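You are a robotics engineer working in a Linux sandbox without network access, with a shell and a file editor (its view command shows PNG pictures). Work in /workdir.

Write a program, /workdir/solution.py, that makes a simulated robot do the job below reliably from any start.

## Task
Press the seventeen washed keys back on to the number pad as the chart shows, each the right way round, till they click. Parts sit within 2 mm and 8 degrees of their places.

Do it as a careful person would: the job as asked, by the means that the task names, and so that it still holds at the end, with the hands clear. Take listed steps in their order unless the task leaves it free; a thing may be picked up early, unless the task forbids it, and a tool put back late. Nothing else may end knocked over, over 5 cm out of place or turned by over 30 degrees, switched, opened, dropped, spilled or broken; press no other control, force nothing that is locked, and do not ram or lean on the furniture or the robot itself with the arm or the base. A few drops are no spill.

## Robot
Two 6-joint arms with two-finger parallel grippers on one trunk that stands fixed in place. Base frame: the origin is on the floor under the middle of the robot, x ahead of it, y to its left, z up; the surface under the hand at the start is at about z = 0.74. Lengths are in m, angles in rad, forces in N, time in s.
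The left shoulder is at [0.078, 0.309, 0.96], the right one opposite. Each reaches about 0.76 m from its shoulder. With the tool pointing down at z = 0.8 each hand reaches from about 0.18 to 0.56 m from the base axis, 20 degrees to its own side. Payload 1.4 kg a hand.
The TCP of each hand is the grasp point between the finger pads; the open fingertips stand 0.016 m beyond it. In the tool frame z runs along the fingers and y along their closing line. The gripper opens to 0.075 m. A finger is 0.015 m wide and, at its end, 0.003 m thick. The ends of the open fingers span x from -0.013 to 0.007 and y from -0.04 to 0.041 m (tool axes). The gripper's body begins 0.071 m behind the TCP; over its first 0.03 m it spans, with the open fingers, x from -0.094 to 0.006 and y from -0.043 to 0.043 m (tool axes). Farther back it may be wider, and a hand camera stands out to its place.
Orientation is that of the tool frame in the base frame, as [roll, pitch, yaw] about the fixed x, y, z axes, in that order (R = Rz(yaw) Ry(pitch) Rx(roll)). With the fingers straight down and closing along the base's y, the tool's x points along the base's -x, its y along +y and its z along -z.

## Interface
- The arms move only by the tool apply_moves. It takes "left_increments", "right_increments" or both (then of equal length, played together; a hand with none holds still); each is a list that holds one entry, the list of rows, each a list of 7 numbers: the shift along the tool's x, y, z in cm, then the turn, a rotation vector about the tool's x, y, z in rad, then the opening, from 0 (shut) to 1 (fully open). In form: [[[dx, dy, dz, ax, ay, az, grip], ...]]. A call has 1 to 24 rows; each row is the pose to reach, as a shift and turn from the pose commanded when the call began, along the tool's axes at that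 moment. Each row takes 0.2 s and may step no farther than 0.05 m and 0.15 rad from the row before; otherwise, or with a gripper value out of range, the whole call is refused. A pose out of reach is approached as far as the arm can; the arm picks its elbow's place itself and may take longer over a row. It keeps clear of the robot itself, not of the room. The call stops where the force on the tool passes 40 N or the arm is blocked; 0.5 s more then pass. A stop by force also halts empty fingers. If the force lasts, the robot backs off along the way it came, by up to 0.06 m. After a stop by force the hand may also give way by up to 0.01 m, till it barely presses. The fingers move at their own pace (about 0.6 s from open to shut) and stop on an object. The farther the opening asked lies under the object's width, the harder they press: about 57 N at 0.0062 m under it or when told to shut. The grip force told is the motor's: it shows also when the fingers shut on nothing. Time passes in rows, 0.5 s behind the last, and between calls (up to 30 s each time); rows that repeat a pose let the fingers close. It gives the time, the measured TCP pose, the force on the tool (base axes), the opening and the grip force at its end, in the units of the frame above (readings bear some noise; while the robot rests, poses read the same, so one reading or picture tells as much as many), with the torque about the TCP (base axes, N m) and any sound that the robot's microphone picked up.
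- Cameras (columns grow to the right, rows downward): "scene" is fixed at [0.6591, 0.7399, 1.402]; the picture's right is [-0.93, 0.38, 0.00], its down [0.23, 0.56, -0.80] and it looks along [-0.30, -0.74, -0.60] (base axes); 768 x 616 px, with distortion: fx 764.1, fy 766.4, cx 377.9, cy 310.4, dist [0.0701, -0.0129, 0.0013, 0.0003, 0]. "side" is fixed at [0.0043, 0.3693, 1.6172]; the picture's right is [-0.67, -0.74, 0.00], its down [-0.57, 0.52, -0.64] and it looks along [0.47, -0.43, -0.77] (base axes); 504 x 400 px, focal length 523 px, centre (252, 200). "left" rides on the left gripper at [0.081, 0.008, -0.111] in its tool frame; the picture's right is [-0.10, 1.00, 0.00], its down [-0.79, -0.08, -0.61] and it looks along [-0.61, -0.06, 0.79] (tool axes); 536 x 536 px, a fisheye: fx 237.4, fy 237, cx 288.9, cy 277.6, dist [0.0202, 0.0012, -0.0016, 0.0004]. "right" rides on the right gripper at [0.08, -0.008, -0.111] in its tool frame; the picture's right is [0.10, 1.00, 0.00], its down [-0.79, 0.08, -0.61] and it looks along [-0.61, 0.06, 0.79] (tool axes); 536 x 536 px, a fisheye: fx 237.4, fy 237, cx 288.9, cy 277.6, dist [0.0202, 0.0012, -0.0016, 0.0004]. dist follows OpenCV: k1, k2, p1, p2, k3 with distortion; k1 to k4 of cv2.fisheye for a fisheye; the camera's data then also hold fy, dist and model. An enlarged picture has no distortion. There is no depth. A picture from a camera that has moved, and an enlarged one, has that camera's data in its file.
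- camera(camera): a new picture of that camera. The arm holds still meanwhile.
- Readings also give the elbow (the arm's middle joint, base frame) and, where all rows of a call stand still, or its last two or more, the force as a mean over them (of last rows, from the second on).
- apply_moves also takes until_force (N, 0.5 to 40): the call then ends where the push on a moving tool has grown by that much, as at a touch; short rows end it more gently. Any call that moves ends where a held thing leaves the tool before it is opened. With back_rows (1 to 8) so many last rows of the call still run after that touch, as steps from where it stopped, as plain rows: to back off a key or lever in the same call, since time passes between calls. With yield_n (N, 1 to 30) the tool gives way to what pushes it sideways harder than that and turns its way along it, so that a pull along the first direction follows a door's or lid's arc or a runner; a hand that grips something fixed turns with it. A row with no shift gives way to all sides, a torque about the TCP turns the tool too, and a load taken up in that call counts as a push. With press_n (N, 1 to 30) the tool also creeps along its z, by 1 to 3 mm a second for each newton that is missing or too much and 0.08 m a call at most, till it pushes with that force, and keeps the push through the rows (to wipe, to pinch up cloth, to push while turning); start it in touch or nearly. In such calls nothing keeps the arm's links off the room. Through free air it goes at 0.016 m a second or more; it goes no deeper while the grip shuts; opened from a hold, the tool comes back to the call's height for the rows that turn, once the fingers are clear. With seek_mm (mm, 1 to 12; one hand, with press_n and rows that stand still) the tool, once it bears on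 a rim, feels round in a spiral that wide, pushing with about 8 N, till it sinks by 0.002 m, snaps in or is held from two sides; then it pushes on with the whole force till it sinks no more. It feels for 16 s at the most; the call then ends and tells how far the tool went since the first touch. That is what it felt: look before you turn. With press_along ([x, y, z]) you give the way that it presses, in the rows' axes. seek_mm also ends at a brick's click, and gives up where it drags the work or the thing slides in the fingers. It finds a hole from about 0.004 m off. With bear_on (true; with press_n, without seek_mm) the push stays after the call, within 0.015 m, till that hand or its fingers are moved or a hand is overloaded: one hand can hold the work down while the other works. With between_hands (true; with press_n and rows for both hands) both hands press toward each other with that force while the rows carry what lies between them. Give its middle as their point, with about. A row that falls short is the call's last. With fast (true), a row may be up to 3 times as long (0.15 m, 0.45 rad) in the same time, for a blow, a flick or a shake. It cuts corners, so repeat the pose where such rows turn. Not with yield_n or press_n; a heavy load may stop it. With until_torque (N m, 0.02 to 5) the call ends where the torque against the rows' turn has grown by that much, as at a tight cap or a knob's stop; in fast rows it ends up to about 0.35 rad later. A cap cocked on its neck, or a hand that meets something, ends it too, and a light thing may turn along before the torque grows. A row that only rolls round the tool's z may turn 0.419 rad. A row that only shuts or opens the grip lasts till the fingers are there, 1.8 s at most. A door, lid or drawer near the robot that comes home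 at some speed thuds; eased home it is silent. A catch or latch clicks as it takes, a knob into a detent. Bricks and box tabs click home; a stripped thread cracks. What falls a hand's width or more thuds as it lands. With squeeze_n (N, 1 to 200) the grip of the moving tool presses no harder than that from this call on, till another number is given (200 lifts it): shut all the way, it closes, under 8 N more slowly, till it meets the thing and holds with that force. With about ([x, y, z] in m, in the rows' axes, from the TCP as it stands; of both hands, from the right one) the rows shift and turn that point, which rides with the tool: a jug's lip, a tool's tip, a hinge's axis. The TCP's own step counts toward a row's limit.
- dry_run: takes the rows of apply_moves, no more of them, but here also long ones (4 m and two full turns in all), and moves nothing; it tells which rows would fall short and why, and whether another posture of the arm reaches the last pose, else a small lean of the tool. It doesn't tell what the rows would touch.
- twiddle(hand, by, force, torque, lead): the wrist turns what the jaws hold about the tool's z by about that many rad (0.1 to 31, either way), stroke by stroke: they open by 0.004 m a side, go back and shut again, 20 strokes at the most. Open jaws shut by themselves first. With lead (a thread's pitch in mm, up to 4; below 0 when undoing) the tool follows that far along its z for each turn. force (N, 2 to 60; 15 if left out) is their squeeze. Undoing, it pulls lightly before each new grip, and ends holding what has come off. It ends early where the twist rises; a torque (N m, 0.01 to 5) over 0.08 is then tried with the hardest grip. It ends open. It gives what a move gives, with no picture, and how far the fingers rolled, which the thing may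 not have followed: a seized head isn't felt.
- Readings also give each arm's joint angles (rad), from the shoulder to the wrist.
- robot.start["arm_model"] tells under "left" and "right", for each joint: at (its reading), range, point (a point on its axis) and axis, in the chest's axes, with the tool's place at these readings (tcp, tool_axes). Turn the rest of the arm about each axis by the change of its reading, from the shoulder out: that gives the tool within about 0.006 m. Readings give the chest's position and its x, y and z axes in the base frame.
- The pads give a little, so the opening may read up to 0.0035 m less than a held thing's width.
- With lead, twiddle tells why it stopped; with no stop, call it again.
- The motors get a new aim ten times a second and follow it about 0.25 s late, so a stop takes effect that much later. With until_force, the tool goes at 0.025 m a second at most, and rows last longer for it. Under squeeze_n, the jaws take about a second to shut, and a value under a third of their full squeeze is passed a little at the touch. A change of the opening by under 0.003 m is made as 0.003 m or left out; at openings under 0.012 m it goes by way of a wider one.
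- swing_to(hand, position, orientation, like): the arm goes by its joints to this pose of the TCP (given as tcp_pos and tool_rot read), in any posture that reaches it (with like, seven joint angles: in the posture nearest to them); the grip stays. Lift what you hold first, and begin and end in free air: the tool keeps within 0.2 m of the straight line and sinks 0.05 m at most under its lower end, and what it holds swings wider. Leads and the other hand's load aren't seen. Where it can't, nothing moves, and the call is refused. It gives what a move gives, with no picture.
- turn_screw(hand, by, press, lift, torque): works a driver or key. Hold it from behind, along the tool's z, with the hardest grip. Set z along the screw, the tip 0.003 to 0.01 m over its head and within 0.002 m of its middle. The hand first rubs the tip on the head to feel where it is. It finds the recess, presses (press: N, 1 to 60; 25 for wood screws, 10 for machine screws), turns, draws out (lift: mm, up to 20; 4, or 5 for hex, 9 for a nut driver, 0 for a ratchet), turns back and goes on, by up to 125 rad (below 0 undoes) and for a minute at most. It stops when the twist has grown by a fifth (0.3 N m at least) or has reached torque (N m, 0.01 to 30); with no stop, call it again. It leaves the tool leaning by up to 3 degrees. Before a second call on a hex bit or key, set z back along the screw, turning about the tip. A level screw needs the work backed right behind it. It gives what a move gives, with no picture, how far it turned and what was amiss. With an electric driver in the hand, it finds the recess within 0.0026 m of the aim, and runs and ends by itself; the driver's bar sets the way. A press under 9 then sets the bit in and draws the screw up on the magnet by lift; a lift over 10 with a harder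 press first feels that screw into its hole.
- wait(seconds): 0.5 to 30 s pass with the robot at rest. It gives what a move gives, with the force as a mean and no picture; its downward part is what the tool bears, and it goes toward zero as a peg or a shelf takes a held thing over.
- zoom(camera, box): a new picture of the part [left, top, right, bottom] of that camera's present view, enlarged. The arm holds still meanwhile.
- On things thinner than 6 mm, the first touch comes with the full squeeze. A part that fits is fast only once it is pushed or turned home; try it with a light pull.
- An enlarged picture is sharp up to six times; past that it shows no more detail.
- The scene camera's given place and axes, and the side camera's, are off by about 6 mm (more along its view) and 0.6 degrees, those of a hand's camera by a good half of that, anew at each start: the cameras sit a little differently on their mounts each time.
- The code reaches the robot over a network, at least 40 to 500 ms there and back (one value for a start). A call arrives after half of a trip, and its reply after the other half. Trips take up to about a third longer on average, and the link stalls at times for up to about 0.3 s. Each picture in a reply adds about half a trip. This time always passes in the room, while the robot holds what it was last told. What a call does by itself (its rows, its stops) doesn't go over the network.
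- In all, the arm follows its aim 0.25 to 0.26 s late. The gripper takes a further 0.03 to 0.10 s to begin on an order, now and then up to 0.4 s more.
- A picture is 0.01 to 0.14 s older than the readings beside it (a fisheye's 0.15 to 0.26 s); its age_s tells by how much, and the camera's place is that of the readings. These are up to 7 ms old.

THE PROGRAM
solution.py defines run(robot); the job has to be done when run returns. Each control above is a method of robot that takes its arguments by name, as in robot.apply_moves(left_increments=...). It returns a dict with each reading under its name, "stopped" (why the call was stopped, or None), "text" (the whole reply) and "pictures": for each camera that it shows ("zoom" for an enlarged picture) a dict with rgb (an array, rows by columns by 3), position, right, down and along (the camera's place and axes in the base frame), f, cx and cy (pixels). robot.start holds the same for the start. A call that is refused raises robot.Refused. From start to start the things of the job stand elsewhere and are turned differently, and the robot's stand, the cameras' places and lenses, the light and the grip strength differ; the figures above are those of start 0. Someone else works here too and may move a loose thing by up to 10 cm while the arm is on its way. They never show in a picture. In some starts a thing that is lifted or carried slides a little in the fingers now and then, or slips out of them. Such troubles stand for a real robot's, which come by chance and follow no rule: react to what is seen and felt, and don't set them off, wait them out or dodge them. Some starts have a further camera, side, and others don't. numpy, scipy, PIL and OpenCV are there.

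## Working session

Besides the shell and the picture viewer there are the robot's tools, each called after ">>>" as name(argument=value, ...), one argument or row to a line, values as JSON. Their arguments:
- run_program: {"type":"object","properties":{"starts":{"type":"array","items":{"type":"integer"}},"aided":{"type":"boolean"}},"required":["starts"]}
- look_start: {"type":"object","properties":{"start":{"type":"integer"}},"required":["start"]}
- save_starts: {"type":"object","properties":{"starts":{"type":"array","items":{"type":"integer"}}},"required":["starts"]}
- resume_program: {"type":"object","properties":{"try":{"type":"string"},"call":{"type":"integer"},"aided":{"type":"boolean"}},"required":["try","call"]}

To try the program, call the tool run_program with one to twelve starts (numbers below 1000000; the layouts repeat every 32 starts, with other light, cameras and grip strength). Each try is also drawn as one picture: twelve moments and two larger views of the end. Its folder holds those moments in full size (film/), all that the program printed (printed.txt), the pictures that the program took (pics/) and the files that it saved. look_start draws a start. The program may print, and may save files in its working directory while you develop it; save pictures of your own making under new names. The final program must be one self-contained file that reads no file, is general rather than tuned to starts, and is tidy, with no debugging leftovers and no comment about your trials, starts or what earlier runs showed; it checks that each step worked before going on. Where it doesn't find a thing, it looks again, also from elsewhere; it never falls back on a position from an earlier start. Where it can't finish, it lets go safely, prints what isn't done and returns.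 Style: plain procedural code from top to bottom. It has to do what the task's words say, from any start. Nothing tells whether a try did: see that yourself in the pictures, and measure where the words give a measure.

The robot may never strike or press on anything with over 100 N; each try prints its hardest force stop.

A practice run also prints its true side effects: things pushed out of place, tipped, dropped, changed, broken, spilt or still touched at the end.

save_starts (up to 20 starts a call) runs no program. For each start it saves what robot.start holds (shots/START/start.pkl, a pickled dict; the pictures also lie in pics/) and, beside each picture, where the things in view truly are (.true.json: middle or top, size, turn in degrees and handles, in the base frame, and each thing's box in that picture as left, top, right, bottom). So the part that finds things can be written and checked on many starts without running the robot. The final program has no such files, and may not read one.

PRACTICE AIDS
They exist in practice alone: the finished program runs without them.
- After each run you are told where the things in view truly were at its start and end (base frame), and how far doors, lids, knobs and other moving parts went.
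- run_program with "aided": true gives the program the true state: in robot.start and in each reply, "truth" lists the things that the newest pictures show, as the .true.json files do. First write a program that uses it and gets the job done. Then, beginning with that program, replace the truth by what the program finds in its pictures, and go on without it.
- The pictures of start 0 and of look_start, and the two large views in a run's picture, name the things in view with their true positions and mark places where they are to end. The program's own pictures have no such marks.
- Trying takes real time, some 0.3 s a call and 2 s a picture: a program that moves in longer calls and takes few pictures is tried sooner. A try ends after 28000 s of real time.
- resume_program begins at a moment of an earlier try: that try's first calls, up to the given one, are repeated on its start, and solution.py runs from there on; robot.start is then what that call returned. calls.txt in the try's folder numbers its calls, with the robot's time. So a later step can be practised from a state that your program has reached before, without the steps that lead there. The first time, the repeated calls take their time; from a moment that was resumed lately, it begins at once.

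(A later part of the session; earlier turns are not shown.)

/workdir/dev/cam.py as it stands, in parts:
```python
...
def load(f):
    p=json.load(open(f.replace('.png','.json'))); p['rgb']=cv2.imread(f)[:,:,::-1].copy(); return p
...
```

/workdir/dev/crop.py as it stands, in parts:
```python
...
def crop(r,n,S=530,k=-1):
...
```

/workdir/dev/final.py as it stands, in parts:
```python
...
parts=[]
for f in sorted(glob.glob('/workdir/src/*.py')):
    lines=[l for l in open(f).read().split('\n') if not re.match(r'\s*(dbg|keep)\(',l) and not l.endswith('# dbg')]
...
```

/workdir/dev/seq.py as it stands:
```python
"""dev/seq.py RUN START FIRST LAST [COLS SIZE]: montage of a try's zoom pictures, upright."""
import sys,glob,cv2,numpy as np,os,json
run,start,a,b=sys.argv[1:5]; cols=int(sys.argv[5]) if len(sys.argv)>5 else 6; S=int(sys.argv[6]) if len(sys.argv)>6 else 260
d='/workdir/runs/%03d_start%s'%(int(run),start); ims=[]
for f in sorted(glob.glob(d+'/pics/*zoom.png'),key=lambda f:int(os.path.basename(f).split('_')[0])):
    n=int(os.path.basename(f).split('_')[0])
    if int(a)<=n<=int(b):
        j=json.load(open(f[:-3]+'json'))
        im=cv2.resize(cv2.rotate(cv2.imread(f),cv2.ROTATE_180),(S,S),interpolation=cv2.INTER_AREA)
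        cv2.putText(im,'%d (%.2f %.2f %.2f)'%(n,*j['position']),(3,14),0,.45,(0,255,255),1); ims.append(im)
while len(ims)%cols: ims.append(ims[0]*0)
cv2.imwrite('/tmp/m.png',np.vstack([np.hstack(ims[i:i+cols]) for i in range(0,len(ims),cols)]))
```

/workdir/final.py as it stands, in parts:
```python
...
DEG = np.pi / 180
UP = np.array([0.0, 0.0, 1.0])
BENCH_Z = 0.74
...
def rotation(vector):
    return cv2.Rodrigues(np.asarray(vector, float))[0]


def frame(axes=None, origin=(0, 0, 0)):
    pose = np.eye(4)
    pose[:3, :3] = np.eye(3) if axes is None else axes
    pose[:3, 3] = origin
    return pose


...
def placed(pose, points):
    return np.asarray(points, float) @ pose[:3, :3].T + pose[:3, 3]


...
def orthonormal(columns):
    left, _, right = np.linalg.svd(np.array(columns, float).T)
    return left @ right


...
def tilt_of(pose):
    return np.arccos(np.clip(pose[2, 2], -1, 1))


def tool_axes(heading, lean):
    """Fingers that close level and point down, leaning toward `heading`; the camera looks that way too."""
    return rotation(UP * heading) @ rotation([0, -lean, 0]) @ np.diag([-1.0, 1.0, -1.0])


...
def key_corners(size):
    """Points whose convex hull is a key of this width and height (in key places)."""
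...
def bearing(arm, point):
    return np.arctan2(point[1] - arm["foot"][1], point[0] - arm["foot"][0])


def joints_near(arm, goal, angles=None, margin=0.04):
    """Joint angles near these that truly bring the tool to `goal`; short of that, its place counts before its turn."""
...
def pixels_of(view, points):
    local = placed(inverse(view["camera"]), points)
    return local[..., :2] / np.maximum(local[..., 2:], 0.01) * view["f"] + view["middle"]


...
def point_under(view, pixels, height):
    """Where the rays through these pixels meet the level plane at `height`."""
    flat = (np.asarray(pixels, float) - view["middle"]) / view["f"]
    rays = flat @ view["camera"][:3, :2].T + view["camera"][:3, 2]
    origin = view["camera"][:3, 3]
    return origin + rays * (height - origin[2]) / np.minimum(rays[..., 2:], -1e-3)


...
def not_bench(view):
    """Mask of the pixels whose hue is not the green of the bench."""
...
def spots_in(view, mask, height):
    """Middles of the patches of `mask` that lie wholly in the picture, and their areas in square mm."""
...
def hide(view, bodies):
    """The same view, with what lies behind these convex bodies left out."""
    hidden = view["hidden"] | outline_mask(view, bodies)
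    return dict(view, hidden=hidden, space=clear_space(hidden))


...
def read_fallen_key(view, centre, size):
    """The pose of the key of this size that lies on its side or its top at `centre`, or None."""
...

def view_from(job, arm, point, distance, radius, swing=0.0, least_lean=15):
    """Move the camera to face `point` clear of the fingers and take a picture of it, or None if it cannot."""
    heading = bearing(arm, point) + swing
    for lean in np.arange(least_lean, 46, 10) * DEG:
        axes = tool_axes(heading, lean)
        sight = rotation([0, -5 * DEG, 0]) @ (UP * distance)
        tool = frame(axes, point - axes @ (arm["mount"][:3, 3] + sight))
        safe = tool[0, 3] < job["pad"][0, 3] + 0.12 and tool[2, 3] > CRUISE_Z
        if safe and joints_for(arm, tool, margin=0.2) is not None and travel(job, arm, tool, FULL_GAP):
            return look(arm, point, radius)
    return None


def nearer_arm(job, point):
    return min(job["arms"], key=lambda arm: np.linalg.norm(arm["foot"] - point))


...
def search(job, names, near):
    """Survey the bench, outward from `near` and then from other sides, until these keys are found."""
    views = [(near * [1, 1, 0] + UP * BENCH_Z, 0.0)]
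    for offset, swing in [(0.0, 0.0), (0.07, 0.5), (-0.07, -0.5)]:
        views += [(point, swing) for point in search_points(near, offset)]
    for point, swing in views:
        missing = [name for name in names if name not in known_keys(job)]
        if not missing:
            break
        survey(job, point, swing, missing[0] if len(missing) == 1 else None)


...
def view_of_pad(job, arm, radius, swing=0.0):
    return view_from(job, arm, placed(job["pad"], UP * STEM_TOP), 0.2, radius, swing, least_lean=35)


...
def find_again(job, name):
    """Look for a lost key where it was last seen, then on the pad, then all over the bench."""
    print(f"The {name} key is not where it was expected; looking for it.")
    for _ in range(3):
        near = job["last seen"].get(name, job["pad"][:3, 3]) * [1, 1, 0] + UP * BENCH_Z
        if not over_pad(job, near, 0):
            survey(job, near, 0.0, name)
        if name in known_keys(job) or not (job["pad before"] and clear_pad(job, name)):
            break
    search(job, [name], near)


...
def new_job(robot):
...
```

View /tmp/m.png

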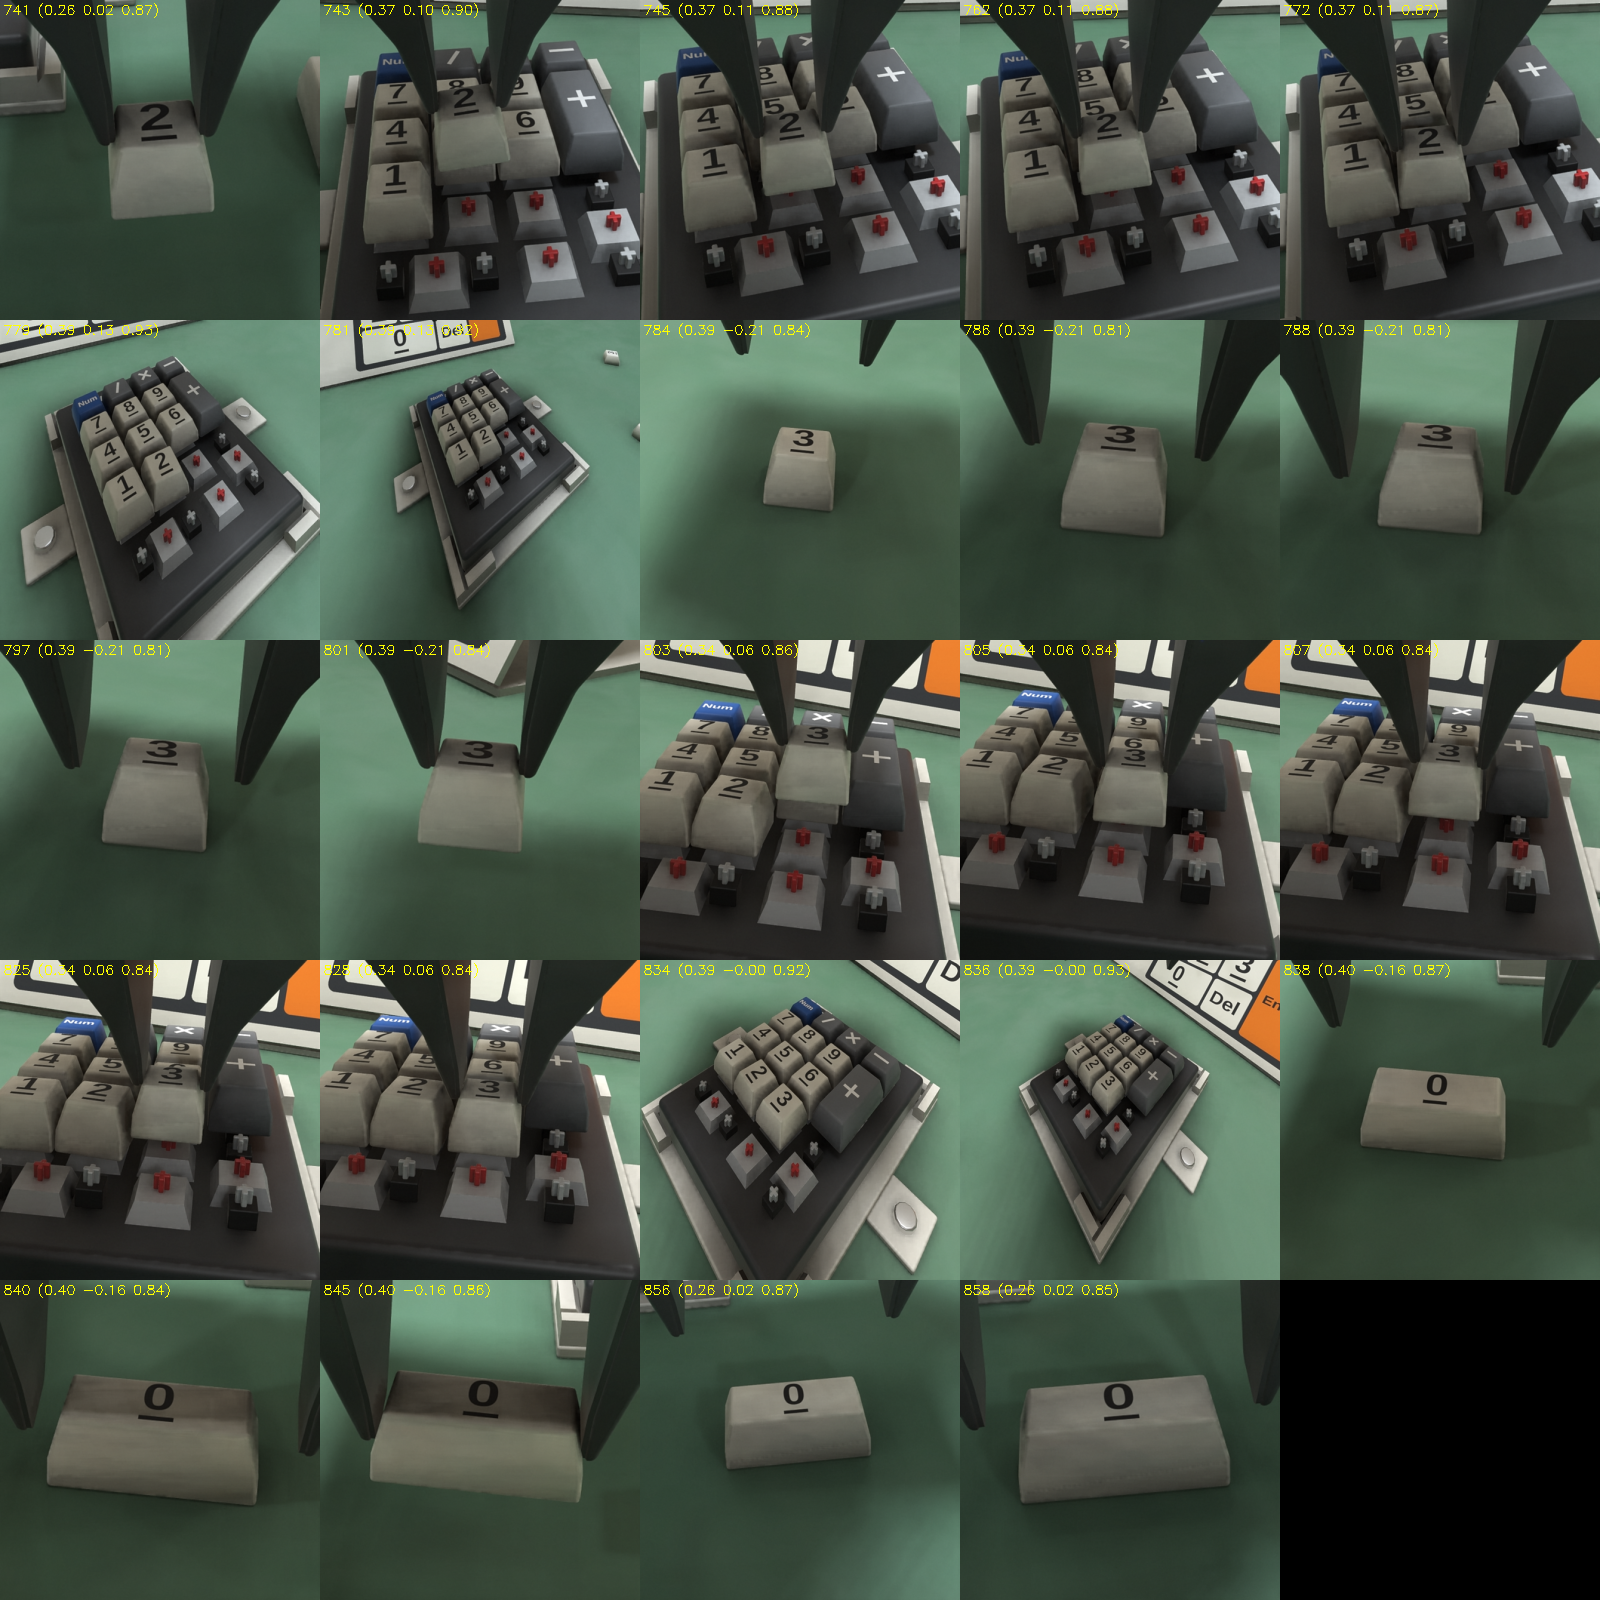

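```bash
cd /workdir && cat > dev/views.py <<'E'
import sys,pickle,types; sys.path.insert(0,'/workdir')
import final as F, numpy as np
F.travel=lambda job,arm,tool,gap=None: (T.append(tool),True)[1]
F.look=lambda arm,p,r: 1
pts=[(x,y) for x in (0.22,0.27,0.31,0.33,0.38,0.48,0.65,0.72) for y in (-0.5,-0.3,-0.27,-0.1,0,0.1,0.27,0.3,0.5)]
ok=np.zeros(len(pts))
for s in range(0,32,2):
    r=types.SimpleNamespace(start=pickle.load(open(f'/workdir/shots/{s}/start.pkl','rb')))
    job=F.new_job(r); T=[]
    for i,p in enumerate(pts):
        p=np.array([*p,F.BENCH_Z]); ok[i]+=F.view_from(job,F.nearer_arm(job,p),p,0.31,0.135) is not None
print(job['arms'][0]['foot'],job['arms'][0]['limits'])
print(ok.reshape(8,9).astype(int))
arm=job['arms'][1]; p=np.array([0.33,0.27,.74])
for lean in (-5,5,15,25):
    axes=F.tool_axes(F.bearing(arm,p),lean*F.DEG); tool=F.frame(axes,p-axes@(arm['mount'][:3,3]+F.rotation([0,-5*F.DEG,0])@(F.UP*.31)))
    print(lean,tool[:3,3].round(3),F.placed(tool,F.HAND_POINTS)[:,0].min().round(3),F.joints_near(arm,tool,margin=.2).round(2))
E
python dev/views.py; sed -n 641,784p final.py
```

```text
[ 0.06008    -0.29992398  0.9192    ] [[-2.58309 -1.53589  0.42    -1.53589  0.03491 -2.05949]
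 [ 3.01942  2.05949  2.75     1.53589  3.10669  2.05949]]
[[ 0  0  0  0  0  0  0  0  0]
 [ 0  0  0  0  0  0  0  0  0]
 [16  0  0  0 16  0  0  0 16]
 [16 16 16 16 16 16 16 16 16]
 [16 16 16 16 16 16 16 16 16]
 [16 16 16 16 16 16 16 16 16]
 [16 16 16 16 16 16 16 16 16]
 [ 0 16 16 16  0  8 16 16  0]]
-5 [0.399 0.254 0.933] 0.307 [0.13 0.52 1.37 1.34 1.57 0.02]
5 [0.365 0.258 0.942] 0.254 [0.13 0.22 1.72 1.12 1.57 0.02]
15 [0.33  0.262 0.945] 0.203 [ 0.14 -0.08  2.03  0.93  1.58  0.03]
25 [0.294 0.266 0.942] 0.156 [ 0.12 -0.2   2.19  0.73  1.58  0.01]
# ---------------------------------------------------------------- seeing keys

LEGEND_STEP = 0.25 * MM


@functools.cache
def top_grid(count):
    """A square grid of points on the top of a key, in the order of a picture of its legend."""
    steps = (np.arange(count) - (count - 1) / 2) * LEGEND_STEP
    x, y = np.meshgrid(steps, -steps)
    return np.stack([x, y, np.full_like(x, LEGEND_Z)], axis=-1)


@functools.cache
def legend_picture(name):
    """The legend on `top_grid(48)`: positive where it is lighter than its key, negative where darker."""
    loops = LEGENDS[name].split("|") + [FIGURE_BAR] * name.isdigit()
    loops = [np.array([pair.split(",") for pair in loop.split()], int) * [4, -4] + 240 for loop in loops]
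    ink = cv2.fillPoly(np.zeros((481, 481), np.float32), [loop.astype(np.int32) for loop in loops], 1)
    ink = cv2.GaussianBlur(cv2.resize(ink, (48, 48), interpolation=cv2.INTER_AREA), (0, 0), 0.8)
    return ink if CHART[name][4] in ("blue", "grey") else -ink


def without_shading(picture):
    return picture - cv2.GaussianBlur(picture, (0, 0), 7)


@functools.cache
def legend_pattern(name, blur):
    return without_shading(cv2.GaussianBlur(legend_picture(name), (0, 0), sigmaX=blur[0], sigmaY=blur[1]))


def top_picture(view, pose, reach):
    """The plane of the key's top as seen from straight above, out to `reach` across the line of sight.

    Also returns how blurred it is along its x and y, in steps of its grid.
    """
    eye = placed(inverse(pose), view["camera"][:3, 3]) - UP * LEGEND_Z
    grid = top_grid(48 + 2 * round(reach / max(eye[2] / np.linalg.norm(eye), 0.35) / LEGEND_STEP))
    pixels = pixels_of(view, placed(pose, grid))
    middle = len(grid) // 2
    steps = pixels[[middle, middle + 1], [middle + 1, middle]] - pixels[middle, middle]
    blur = np.clip(0.8 * np.linalg.norm(np.linalg.pinv(steps), axis=0), 0.1, 3).round(1)
    return without_shading(sample(view["rgb"], pixels)[..., 0]), tuple(blur)


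def match_legend(top, blur, name, pose):
    """How well this legend shows in the top picture at `pose` (1 at best), and the pose shifted to where it does."""
    scores = cv2.matchTemplate(top, legend_pattern(name, blur), cv2.TM_CCOEFF_NORMED)
    margin = len(scores) // 2
    row, column = np.array(np.unravel_index(scores[1:-1, 1:-1].argmax(), (2 * margin - 1,) * 2)) + 1
    x = column - margin + peak_offset(*scores[row, column - 1:column + 2])
    y = margin - row - peak_offset(*scores[row - 1:row + 2, column])
    return scores[row, column], pose @ frame(origin=[x * LEGEND_STEP, y * LEGEND_STEP, 0])


def peak_offset(before, peak, after):
    return np.clip((after - before) / np.maximum(2 * (2 * peak - before - after), 1e-9), -1, 1)


def legend_mark(view, name, pose, reach):
    """How well the legend shows near `pose`, the middle of its ink on the key, and the pixel where that is seen."""
    score, seen = match_legend(*top_picture(view, pose, reach), name, pose)
    ink = top_grid(48)[np.abs(legend_picture(name)) > 0.4]
    whole = sample(view["space"], pixels_of(view, placed(seen, ink))).min() > 1
    facing = placed(inverse(pose), view["camera"][:3, 3])[2] > LEGEND_Z + 0.015
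    return score * whole * facing, ink.mean(axis=0), pixels_of(view, placed(seen, ink.mean(axis=0)))


def outline_of(view, size, pose):
    """Points spread along a key's outline, their pixels and its tangents."""
    corners = placed(pose, key_corners(size))
    pixels = pixels_of(view, corners)
    ring = cv2.convexHull(pixels.astype(np.float32), returnPoints=False).ravel()
    sides = pixels[np.roll(ring, -1)] - pixels[ring]
    lengths = np.linalg.norm(sides, axis=1)
    along = (np.arange(120) + 0.5) / 120 * lengths.sum()
    side = np.searchsorted(np.cumsum(lengths), along)
    rest = ((np.cumsum(lengths)[side] - along) / lengths[side])[:, None]
    points = corners[ring][side] * rest + corners[np.roll(ring, -1)][side] * (1 - rest)
    return points, pixels_of(view, points), sides[side] / lengths[side, None]


def outline_misses(view, size, pose, reach):
    """Distances in pixels from the key's outline to the nearest clear edges, and their slopes with its twist.

    Also returns the share of the outline in sight that lies on such edges. A key's sides mirror the bench, so an
    edge counts by how far it stands out from what lies outside of it. Where the key meets its shadow, none counts.
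    """
    points, pixels, tangents = outline_of(view, size, pose)
    normals = tangents[:, ::-1] * [1, -1]
    count = 2 * round(2 * reach) + 1
    steps = (np.arange(count + 12) - count // 2 - 2) / 2
    lines = pixels[:, None] + steps[:, None] * normals[:, None]
    colours = sum(sample(view["rgb"], lines + aside * tangents[:, None]) for aside in (-1.5, 0, 1.5)) / 3
    strength = np.linalg.norm(colours[:, 2:] - colours[:, :-2], axis=2)
    before, peak, after, *beyond = (strength[:, step:step + count] for step in (0, 1, 2, 5, 7, 9))
    merit = (peak + 1) / (np.max(beyond, axis=0) + 1) * np.exp(-0.25 * (steps[2:2 + count] / reach) ** 2)
    merit *= (peak > 3) & (peak >= before) & (peak >= after)
    misses = (steps[2:2 + count] + peak_offset(before, peak, after) / 2)[np.arange(len(merit)), merit.argmax(axis=1)]
    foot = placed(pose, key_corners(size))[:, 2].min()
    shadowed = (points[:, 2] < foot + 0.55 * MM) & (foot < BENCH_Z + 12 * MM)
    in_sight = (sample(view["space"], pixels) > reach + 2) & ~shadowed
    clear = in_sight & (merit.max(axis=1) > 1.2)
    slopes = np.einsum("ni,nij->nj", normals, pixel_slopes(view, points, pose[:3, 3]))
    return misses[clear], slopes[clear], np.sum(np.abs(misses[clear]) < 0.7) / max(in_sight.sum(), 50)


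def fit_key(view, size, pose, spread, mark=None, reach=1.0 * MM):
    """Fit a key's pose to its outline and to a `mark`, a point of it and its pixel.

    `spread` is how far the pose's twist may be off. Returns the pose and the share of the outline that lies on edges.
    """
    guess, stiffness = pose, np.diag(1 / np.square(spread))
    for wide in np.geomspace(max(reach * pixels_per_metre(view, pose[:3, 3]), 2), 1.2, 9).clip(1.5):
        misses, slopes, share = outline_misses(view, size, pose, wide)
        weights = 1 / (1 + (3 * misses / wide) ** 2) / 0.6 ** 2
        if mark:
            point = placed(pose, [mark[0]])
            miss = mark[1] - pixels_of(view, point)[0]
            misses, slopes = np.append(misses, miss), np.vstack([slopes, pixel_slopes(view, point, pose[:3, 3])[0]])
            weights = np.append(weights, np.full(2, (0.06 * MM * pixels_per_metre(view, point[0])) ** -2))
        normal = stiffness + slopes.T * weights @ slopes
        pull = stiffness @ twist_between(pose, guess) + slopes.T @ (weights * misses)
        pose = nudged(pose, np.linalg.solve(normal, pull))
    return pose, share


# How far the guessed pose of a key may be off: on the bench, firm in the hand, and after it has moved in the hand.
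STANDING = np.array([10 * MM, 10 * MM, 3 * MM, 0.7 * DEG, 0.7 * DEG, 15 * DEG])
HELD = np.repeat([0.15 * MM, 0.4 * DEG], 3)
SLID = np.repeat([3 * MM, 5 * DEG], 3)


def judge_key(view, name, pose, spread, reach):
    """Fit this key near `pose`. Returns how well its legend and its outline agree, and its pose."""
    score, point, pixel = legend_mark(view, name, pose, reach)
    if score > 0.6:
        across = (pixel - pixels_of(view, placed(pose, point))) / pixels_per_metre(view, placed(pose, point))
        pose = shifted(pose, view["camera"][:3, :2] @ across)
    pose, share = fit_key(view, size_of(name), pose, spread, (point, pixel) if score > 0.6 else None)
    return legend_mark(view, name, pose, 0.5 * MM)[0], share, pose
```

```bash
cd /workdir && python - <<'E'
import glob
def rep(a,b):
    hit=[p for p in glob.glob('/workdir/src/*.py') if a in open(p).read()]
    assert len(hit)==1,(a,hit); s=open(hit[0]).read(); assert s.count(a)==1; open(hit[0],'w').write(s.replace(a,b))
rep("swing=0.0, least_lean=15):","swing=0.0, leans=(15, 25, 35, 45, 5, -5, -15)):")
rep("for lean in np.arange(least_lean, 46, 10) * DEG:","for lean in np.multiply(leans, DEG):")
rep("swing, least_lean=35)","swing, leans=(35, 45))")
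rep('print(f"The {name} key is not where it was expected; looking for it.")','print(f"Looking for the {name} key again.")')
E
python dev/final.py && python dev/views.py | sed -n 3,10p; cat > dev/fall196.py <<'E'
import sys,glob,json,os,cv2; sys.path.insert(0,'/workdir')
import final as F, numpy as np
d='/workdir/runs/033_start196/pics/'; ims=[]
for f in sorted(glob.glob(d+'*zoom.json'),key=lambda f:int(os.path.basename(f).split('_')[0])):
    n=int(os.path.basename(f).split('_')[0]); j=json.load(open(f))
    if n>1150 and j['f']>600 and j['position'][2]>0.955:
        im=cv2.imread(f[:-4]+'png')
        v={'rgb':cv2.GaussianBlur(im[...,::-1].astype(np.float32),(0,0),.7),'f':j['f'],'middle':np.array([j['cx'],j['cy']]),'camera':F.frame(F.orthonormal([j['right'],j['down'],j['along']]),j['position']),'hidden':0}
        v=F.hide(v,[])
        m=F.not_bench(v); sp,ar=F.spots_in(v,m,.747)
        for s,a in zip(sp,ar):
            if 100<a<900:
                c=F.point_under(v,s,.747); S=[]
                fk=F.fit_key
                def spy(*a,**k):
                    r=fk(*a,**k); S.append(r); return r
                F.fit_key=spy; p=F.read_fallen_key(v,c,(1,1)); F.fit_key=fk
                b=max(S,key=lambda r:r[1]) if S else None
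                print(n,c.round(3),round(a),p is not None,b and (round(b[1],2),round(F.tilt_of(b[0])/F.DEG),round(F.placed(b[0],F.key_corners((1,1)))[:,2].min(),4)))
                x,y=s.astype(int); crop=lambda I:cv2.resize(cv2.getRectSubPix(I,(130,130),(float(x),float(y))),(260,260))
                o=im.copy()
                if b: cv2.polylines(o,[cv2.convexHull(F.pixels_of(v,F.placed(b[0],F.key_corners((1,1)))).round().astype(np.int32))],True,(0,0,255))
                t=np.vstack([crop(o),crop(np.dstack([m*255]*3))]); cv2.putText(t,str(n),(3,14),0,.5,(0,255,255)); ims.append(t)
cv2.imwrite('/tmp/m.png',np.hstack(ims[:8]))
E
python dev/fall196.py
```

```text
unused top ['run']
1823 lines
[[ 0 16  0  0  0  0  0 15  0]
 [16 16 16  0 16  0 16 16 16]
 [16 16 16 16 16 16 16 16 16]
 [16 16 16 16 16 16 16 16 16]
 [16 16 16 16 16 16 16 16 16]
 [16 16 16 16 16 16 16 16 16]
 [16 16 16 16 16 16 16 16 16]
 [ 0 16 16 16  0  8 16 16  0]]
1159 [ 0.503 -0.026  0.747] 364 True (np.float64(1.0), 103, np.float64(0.7421))
1160 [ 0.503 -0.026  0.747] 364 True (np.float64(1.0), 103, np.float64(0.7421))
1335 [0.28  0.56  0.747] 223 False None
1338 [0.321 0.705 0.747] 156 False (np.float64(0.0), 105, np.float64(0.74))
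1340 [0.321 0.705 0.747] 152 False (np.float64(0.0), 105, np.float64(0.74))
1341 [0.321 0.705 0.747] 156 False (np.float64(0.0), 105, np.float64(0.74))
1342 [0.321 0.705 0.747] 152 False (np.float64(0.01), 105, np.float64(0.74))
1438 [0.485 0.579 0.747] 373 False (np.float64(0.0), 105, np.float64(0.74))
1440 [0.449 0.69  0.747] 132 False (np.float64(0.02), 105, np.float64(0.7401))
1441 [0.449 0.69  0.747] 120 False (np.float64(0.01), 105, np.float64(0.74))
1442 [0.449 0.69  0.747] 128 False (np.float64(0.02), 105, np.float64(0.7399))
1448 [0.105 0.639 0.747] 216 False (np.float64(0.03), 105, np.float64(0.7401))
1448 [0.093 0.696 0.747] 195 False (np.float64(0.07), 105, np.float64(0.74))
1450 [0.105 0.639 0.747] 224 False (np.float64(0.04), 105, np.float64(0.7396))
1450 [0.093 0.696 0.747] 204 False (np.float64(0.27), 105, np.float64(0.7412))
1451 [0.18  0.717 0.747] 170 False (np.float64(0.05), 105, np.float64(0.74))
1454 [0.205 0.707 0.747] 186 False (np.float64(0.05), 105, np.float64(0.74))
1454 [0.181 0.718 0.747] 144 False (np.float64(0.05), 105, np.float64(0.74))
1458 [0.395 0.61  0.747] 378 False (np.float64(0.01), 105, np.float64(0.7401))
1459 [0.395 0.61  0.747] 373 False (np.float64(0.0), 105, np.float64(0.74))
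1461 [0.18  0.718 0.747] 149 False (np.float64(0.02), 105, np.float64(0.7399))
1461 [0.205 0.707 0.747] 178 False (np.float64(0.07), 105, np.float64(0.74))
1461 [0.203 0.735 0.747] 433 False None
1461 [0.215 0.769 0.747] 310 False (np.float64(0.1), 180, np.float64(0.7406))
1496 [0.327 0.243 0.747] 354 True (np.float64(1.0), 105, np.float64(0.7367))
1552 [ 0.341 -0.272  0.747] 352 True (np.float64(0.67), 106, np.float64(0.7368))
```

View /tmp/m.png

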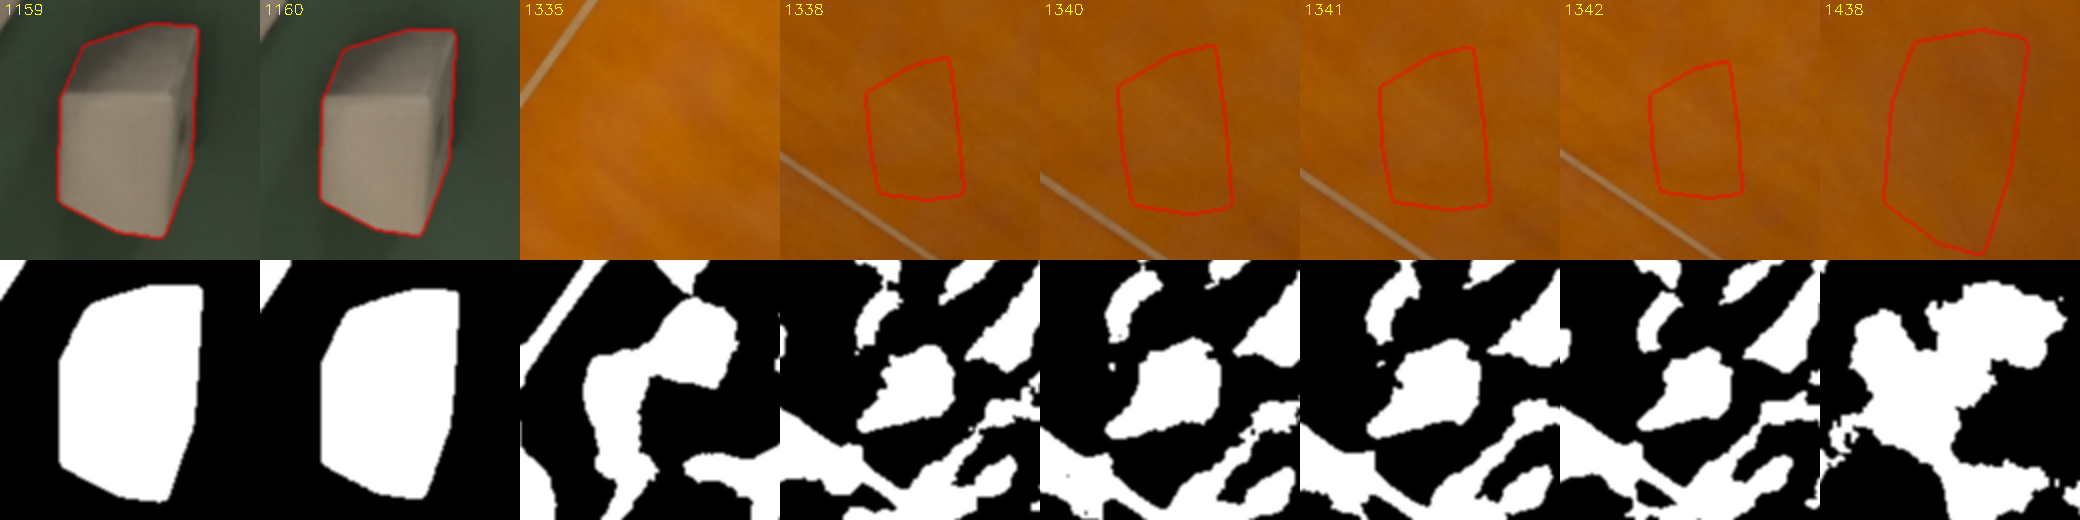

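```bash
cd /workdir && cat runs/033_start196/pics/1218_zoom.json | tr -d '\n ' && echo && sed -i "s/j\['f'\]>600/j['f']>480/; s/if 100<a<900:/if 150<a<1600 and abs(F.point_under(v,s,.747)[1])<.36 and F.point_under(v,s,.747)[0]<.42:/" dev/fall196.py && python dev/fall196.py
```

```text
{"position":[0.2386,0.2992,1.0266],"right":[-0.619,0.7847,0.0321],"down":[0.4837,0.3487,0.8028],"along":[0.6187,0.5124,-0.5954],"f":568.4,"cx":582.6,"cy":912.8,"age_s":0.209}
1218 [0.32  0.257 0.747] 305 True (np.float64(0.72), 106, np.float64(0.745))
1432 [0.32  0.258 0.747] 304 True (np.float64(0.74), 106, np.float64(0.7449))
1496 [0.327 0.243 0.747] 354 True (np.float64(1.0), 105, np.float64(0.7367))
1552 [ 0.341 -0.272  0.747] 352 True (np.float64(0.67), 106, np.float64(0.7368))
```

View /tmp/m.png

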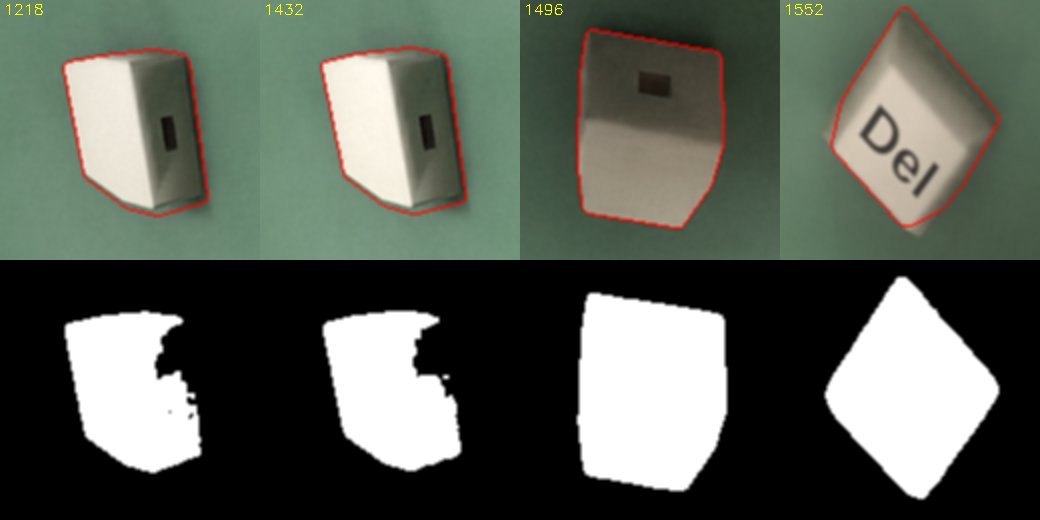

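```bash
cd /workdir && sed -n 634,640p final.py && python dev/seq.py 33 196 1225 1250 6 260
```

```text
def hide(view, bodies):
    """The same view, with what lies behind these convex bodies left out."""
    hidden = view["hidden"] | outline_mask(view, bodies)
    return dict(view, hidden=hidden, space=clear_space(hidden))
```

View /tmp/m.png

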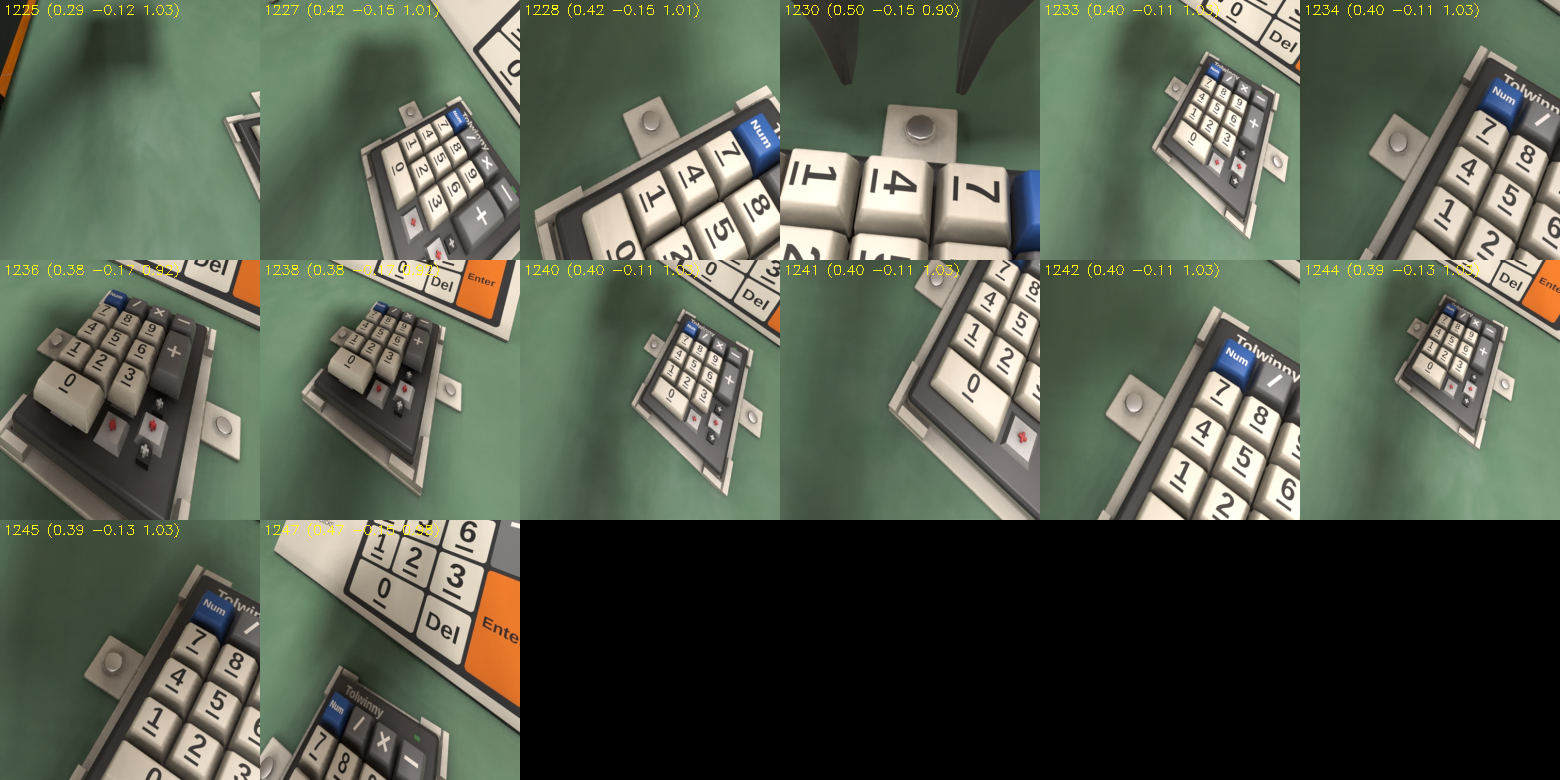

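```bash
cd /workdir && python - <<'E'
import glob
def rep(a,b):
    hit=[p for p in glob.glob('/workdir/src/*.py') if a in open(p).read()]
    assert len(hit)==1,(a,hit); s=open(hit[0]).read(); assert s.count(a)==1; open(hit[0],'w').write(s.replace(a,b))
rep("    views = [(near * [1, 1, 0] + UP * BENCH_Z, 0.0)]\n","    views = [(near * [1, 1, 0] + UP * BENCH_Z, swing) for swing in (0.0, 0.5, -0.5)]\n")
E
for f in runs/02[6789]_*/dbg.txt runs/030_*/dbg.txt; do grep -q "left the tool" $f && { echo "== $f"; grep -B2 -A7 "left the tool" $f | cut -c1-130; }; done | head -150
```

```text
== runs/026_start43/dbg.txt
  CHANGE 185 [4443] [ -3.6 -21.2  27.5] ('right', array([-4.5,  0. ,  3. ]))
     trim 3 5.57 -> 0.60
   >> STOP stopped in row 2 (right hand): the held thing left the tool; the commanded pose is now the measured one
  SCOOP 187 0.0
   check 188 {'9': inf}
  CHANGE 189 [2755] [ -4.4 -23.6  27.5] ('right', array([0. , 4.5, 3. ]))
     trim 2 3.69 -> 0.46
  SCOOP 191 0.0182
   (wide)
   held 192 [0.23, 0.17] True 0.0182 [-0.   4.5  3. ]
== runs/026_start45/dbg.txt
   held 168 [0.12, 0.32] True 0.0239 [-0.   4.5  3. ]
  relay cost 0.2
   >> STOP stopped in row 10 (right hand): the held thing left the tool; the commanded pose is now the measured one
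  read 170 - 0.65 0.12 [346.  -35.5 733.2] 152
  fallen 170 (1, 1) 1.00 [344.2 -50.4 750.8] 105
  read 171 - 0.70 0.22 [522.  -95.4 736.7] 180
KEY 5 cost inf None t 937.2 call 528 [340.1 -45.  749.1] -143 105
  relay 5 right 43 [ 323.5 -279.7  744.1] -86 30
   see 5 172 [0.34, 0.96] (array([-0.6, -3.8,  1.2,  0.2,  0.1,  0.2]), 'z 742.0')
   see 5 173 [0.34, 1.0] (array([-0.5,  0.3, -0.2, -0.2, -0. ,  0.3]), 'z 741.1')
== runs/026_start70/dbg.txt
  CHANGE 76 [2854] [12.6 53.1 27.5] ('right', array([-0. ,  4.1,  3. ]))
     trim 4 4.28 -> 0.84
   >> STOP stopped in row 2 (right hand): the held thing left the tool; the commanded pose is now the measured one
  SCOOP 78 0.0
   check 79 {'Num': 0.21, '/': inf}
  CHANGE 80 [1186] True None
  read 82 - 0.66 0.28 [469.7 -87.4 750.2] 180
  fallen 82 (1, 1) 0.64 [466.7 -86.2 751. ] 105
  read 83 Enter 0.47 0.41 [ 519.  -101.5  741.3] 90
  read 84 - 0.56 0.21 [649.2  40.3 740. ] -85
== runs/027_start128/dbg.txt
  CHANGE 77 [4066] [-21.8  30.6  27.5] ('right', array([-0. ,  4.1,  3. ]))
     trim 2 2.62 -> 0.24
   >> STOP stopped in row 4 (right hand): the held thing left the tool; the commanded pose is now the measured one
  SCOOP 79 0.0008
   check 80 {'Num': inf}
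  CHANGE 81 [4494] [-23.8  33.2  27.5] ('right', array([0. , 4.1, 3. ]))
     trim 4 4.20 -> 0.77
  SCOOP 83 0.0175
   (wide)
   held 84 [0.23, 0.25] True 0.0175 [0.  4.1 3. ]
  relay cost 2.1
   >> heard pop
   >> STOP stopped in row 10 (right hand): the held thing left the tool; the commanded pose is now the measured one
   PAD MOVED? 85 0 1 [-1.9 -4.2  4.  -9.9 -0.6 -1. ]
   PAD MOVED? 85 2 3 [ -2.6  -4.7   4.9 -10.1  -0.2  -0.9]
   PAD MOVED? 86 0 1 [-1.6 -4.8  3.4  6.   0.1 12.9]
   check 86 {'Num': inf}
  CHANGE 87 [] True None
  read 89 / 0.74 0.01 [445.1  31.1 740.2] -56
  fallen 89 (1, 1) 0.51 [455.9  34.2 749.3] 106
== runs/027_start130/dbg.txt
     trim 1 1.43 -> 0.69
   held 101 [0.85, 0.95] [ 0.5  0.   0.   1.6 -0.8 -0.2] 0.0174 [-6.1  0.1  4.9]
   >> STOP stopped in row 18 (left hand): the held thing left the tool; the commanded pose is now the measured one
  read 103 / 0.60 0.06 [393.3   3.2 737.5] -58
  fallen 103 (1, 1) 0.70 [389.   18.1 752.1] 104
  read 104 / 0.59 0.10 [505.6  34.4 739.8] -156
KEY x cost inf None t 494.5 call 247 [389.5  11.3 750.4] 4 104
  relay x right 48 [ 322.9 -279.8  743.4] -86 24
   see x 105 [0.99, 0.86] (array([-2.6,  1.8, -1.7, -0.3,  0.1,  0.2]), 'z 740.4')
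   see x 106 [0.97, 0.98] (array([-0.2, -0.2, -0.1,  0.3,  0.3,  0.1]), 'z 740.0')
--
     trim 10 1.47 -> 0.49
   held 253 [0.92, 0.87] [-0.1  0.8 -0.1  0.3  0.1 -0.2] 0.0146 [ 0.1 -2.1 10. ]
   >> STOP stopped in row 13 (right hand): the held thing left the tool; the commanded pose is now the measured one
  SET ASIDE 3 0.0
   check 254 {'3': inf}
   check 255 {'3': inf}
  CHANGE 256 [] True None
  read 258 3 0.99 1.00 [ 430.8 -113.2  740.1] -78
KEY 3 cost 0.0 ('right', 20) t 1501.0 call 805 [ 430.8 -113.2  747.2] -78 0
   see 3 259 [0.96, 1.0] (array([-0.9, -0.5, -0.2,  0.3, -0.4,  0.2]), 'z 739.8')
== runs/027_start136/dbg.txt
   held 130 [0.92, 0.79] [-0. -0.  0.  0.  0. -0.] 0.0159 [-0.3 -3.9  7.6]
  relay cost 1.0
   >> STOP stopped in row 21 (left hand): the held thing left the tool; the commanded pose is now the measured one
  read 132 8 0.98 1.00 [359.1   6.6 742.2] -105
  read 133 - 0.44 0.31 [492.8  18.9 739.7] 179
KEY 8 cost 0.3 ('right', 30) t 682.8 call 390 [359.1   6.6 749.2] -105 0
   see 8 134 [0.94, 0.99] (array([-1. , -3.6, -1.1, -0.1, -0.6,  0. ]), 'z 740.9')
   see 8 135 [0.89, 1.0] (array([ 0.1, -0.2, -0.6, -0.2, -0.7, -0.1]), 'z 739.9')
     trim 7 5.43 -> 0.88
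   see 8 136 [0.87, 1.0] (array([ 0.5,  0.1,  0.5, -0.1, -0.8,  0. ]), 'z 740.4')
== runs/028_start144/dbg.txt
     trim 3 2.56 -> 0.62
   held 140 [0.93, 0.87] [ 0.1  0.5  0.4  0.2 -0.1  0.2] 0.0148 [-0.1 -1.5  9.8]
   >> STOP stopped in row 14 (left hand): the held thing left the tool; the commanded pose is now the measured one
  SET ASIDE 5 0.0
   check 141 {'5': inf}
   check 142 {'5': inf}
  CHANGE 143 [] True None
  read 145 Enter 0.55 0.35 [506.  133.9 742.6] -89
  read 147 - 0.58 0.35 [509.  131.5 729.1] -89
  read 150 Enter 0.61 0.07 [516.3   9.  745. ] 178
== runs/028_start146/dbg.txt
     trim 2 1.16 -> 0.88
   held 127 [0.94, 0.95] [-0.   0.8 -0.2  0.5 -0.  -0.3] 0.0146 [ 0.1 -2.1 10.2]
   >> STOP stopped in row 5 (right hand): the held thing left the tool; the commanded pose is now the measured one
  SET ASIDE 7 0.0
   check 128 {'7': inf}
  read 130 7 0.98 0.99 [417.2  41.8 740.6] -97
  read 131 Enter 0.57 0.06 [459.1 -12.9 739.3] -2
KEY 7 cost 0.1 ('right', 25) t 700.4 call 382 [417.2  41.8 747.7] -97 0
   see 7 132 [0.95, 0.99] (array([-1.8, -3.5, -0.3, -0.2, -0.7, -0.1]), 'z 740.3')
   see 7 133 [0.9, 1.0] (array([ 0.3, -0.4, -0.1, -0.3, -0.9, -0.1]), 'z 740.1')
== runs/028_start150/dbg.txt
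     trim 0 0.69 -> 0.69
   held 108 [0.96, 0.96] [-0.1  0.5 -0.2  0.1  0.   0.4] 0.0146 [ 0.1 -1.  10.2]
   >> STOP stopped in row 7 (left hand): the held thing left the tool; the commanded pose is now the measured one
  SET ASIDE x 0.0
   check 109 {'x': inf}
   check 110 {'x': inf}
  CHANGE 111 [] True None
  read 113 x 0.99 0.86 [379.2  -2.6 740.6] -90
KEY x cost 0.1 ('left', 25) t 604.5 call 300 [379.2  -2.6 747.6] -90 0
   see x 114 [0.97, 0.86] (array([ 0.4,  0.4,  0.1,  0.1, -0.7, -0.2]), 'z 740.6')
== runs/029_start157/dbg.txt
   held 161 [0.93, 0.61] [-0.   0.1 -0.1 -0.5  0.3 -0.4] 0.014 [-0.   0.6 11.4]
   over 161 [ 1.9 -0.5 21.8 -0.5  0.2 -0.4]
   >> STOP stopped in row 8 (left hand): the held thing left the tool; the commanded pose is now the measured one
  SET ASIDE 5 0.0004
   check 162 {'5': 0.8}
PRESS 5
     trim 7 3.10 -> 0.88
     press 16 [1.32, -1.17, 12.89] snap 0.0
   check 165 {}
KEY 6 cost 2.0 ('left', 35) t 1059.4 call 582 [601.4 212.4 754.6] -42 0
== runs/030_start170/dbg.txt
     trim 2 1.56 -> 0.67
   held 99 [0.97, 0.77] [-0.1  0.4 -0.6 -0.3 -0.6 -0.4] 0.015 [ 0.2 -2.  10.4]
   >> STOP stopped in row 5 (right hand): the held thing left the tool; the commanded pose is now the measured one
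  SET ASIDE - 0.0
   check 100 {'Num': 0.2, 'x': 0.2, '-': inf}
  read 102 - 0.65 0.11 [376.3  32.4 742.4] -80
  fallen 102 (1, 1) 0.32 [384.   49.4 744.1] 104
   check 103 {'/': 0.24, '-': inf}
  CHANGE 104 [] True None
  read 106 - 0.64 0.12 [375.9  41.4 736.1] -86
--
   held 259 [0.92, 0.78] [-0.4 -0.1  0.  -0.7  1.1  0.4] 0.0141 [ 0.  -1.4 12. ]
  relay cost 0.0
   >> STOP stopped in row 7 (right hand): the held thing left the tool; the commanded pose is now the measured one
   check 260 {'3': inf}
  read 262 3 0.99 0.90 [420.2 -21.3 740.3] -84
KEY 3 cost 0.0 ('right', 20) t 1484.4 call 820 [420.2 -21.3 747.3] -84 0
   see 3 263 [0.95, 0.99] (array([ 0.8, -0.9,  0.7, -0. , -0.7,  0. ]), 'z 740.8')
```

```bash
cd /workdir && python dev/final.py && diff old/final_v8.py final.py; cp final.py solution.py && python -m py_compile solution.py && cp -r src old/v9 && cp final.py old/final_v9.py
```

```text
unused top ['run']
1823 lines
1243c1243
< def view_from(job, arm, point, distance, radius, swing=0.0, least_lean=15):
---
> def view_from(job, arm, point, distance, radius, swing=0.0, leans=(15, 25, 35, 45, 5, -5, -15)):
1246c1246
<     for lean in np.arange(least_lean, 46, 10) * DEG:
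---
>     for lean in np.multiply(leans, DEG):
1371c1371
<     views = [(near * [1, 1, 0] + UP * BENCH_Z, 0.0)]
---
>     views = [(near * [1, 1, 0] + UP * BENCH_Z, swing) for swing in (0.0, 0.5, -0.5)]
1605c1605
<     return view_from(job, arm, placed(job["pad"], UP * STEM_TOP), 0.2, radius, swing, least_lean=35)
---
>     return view_from(job, arm, placed(job["pad"], UP * STEM_TOP), 0.2, radius, swing, leans=(35, 45))
1675c1675
<     print(f"The {name} key is not where it was expected; looking for it.")
---
>     print(f"Looking for the {name} key again.")
```

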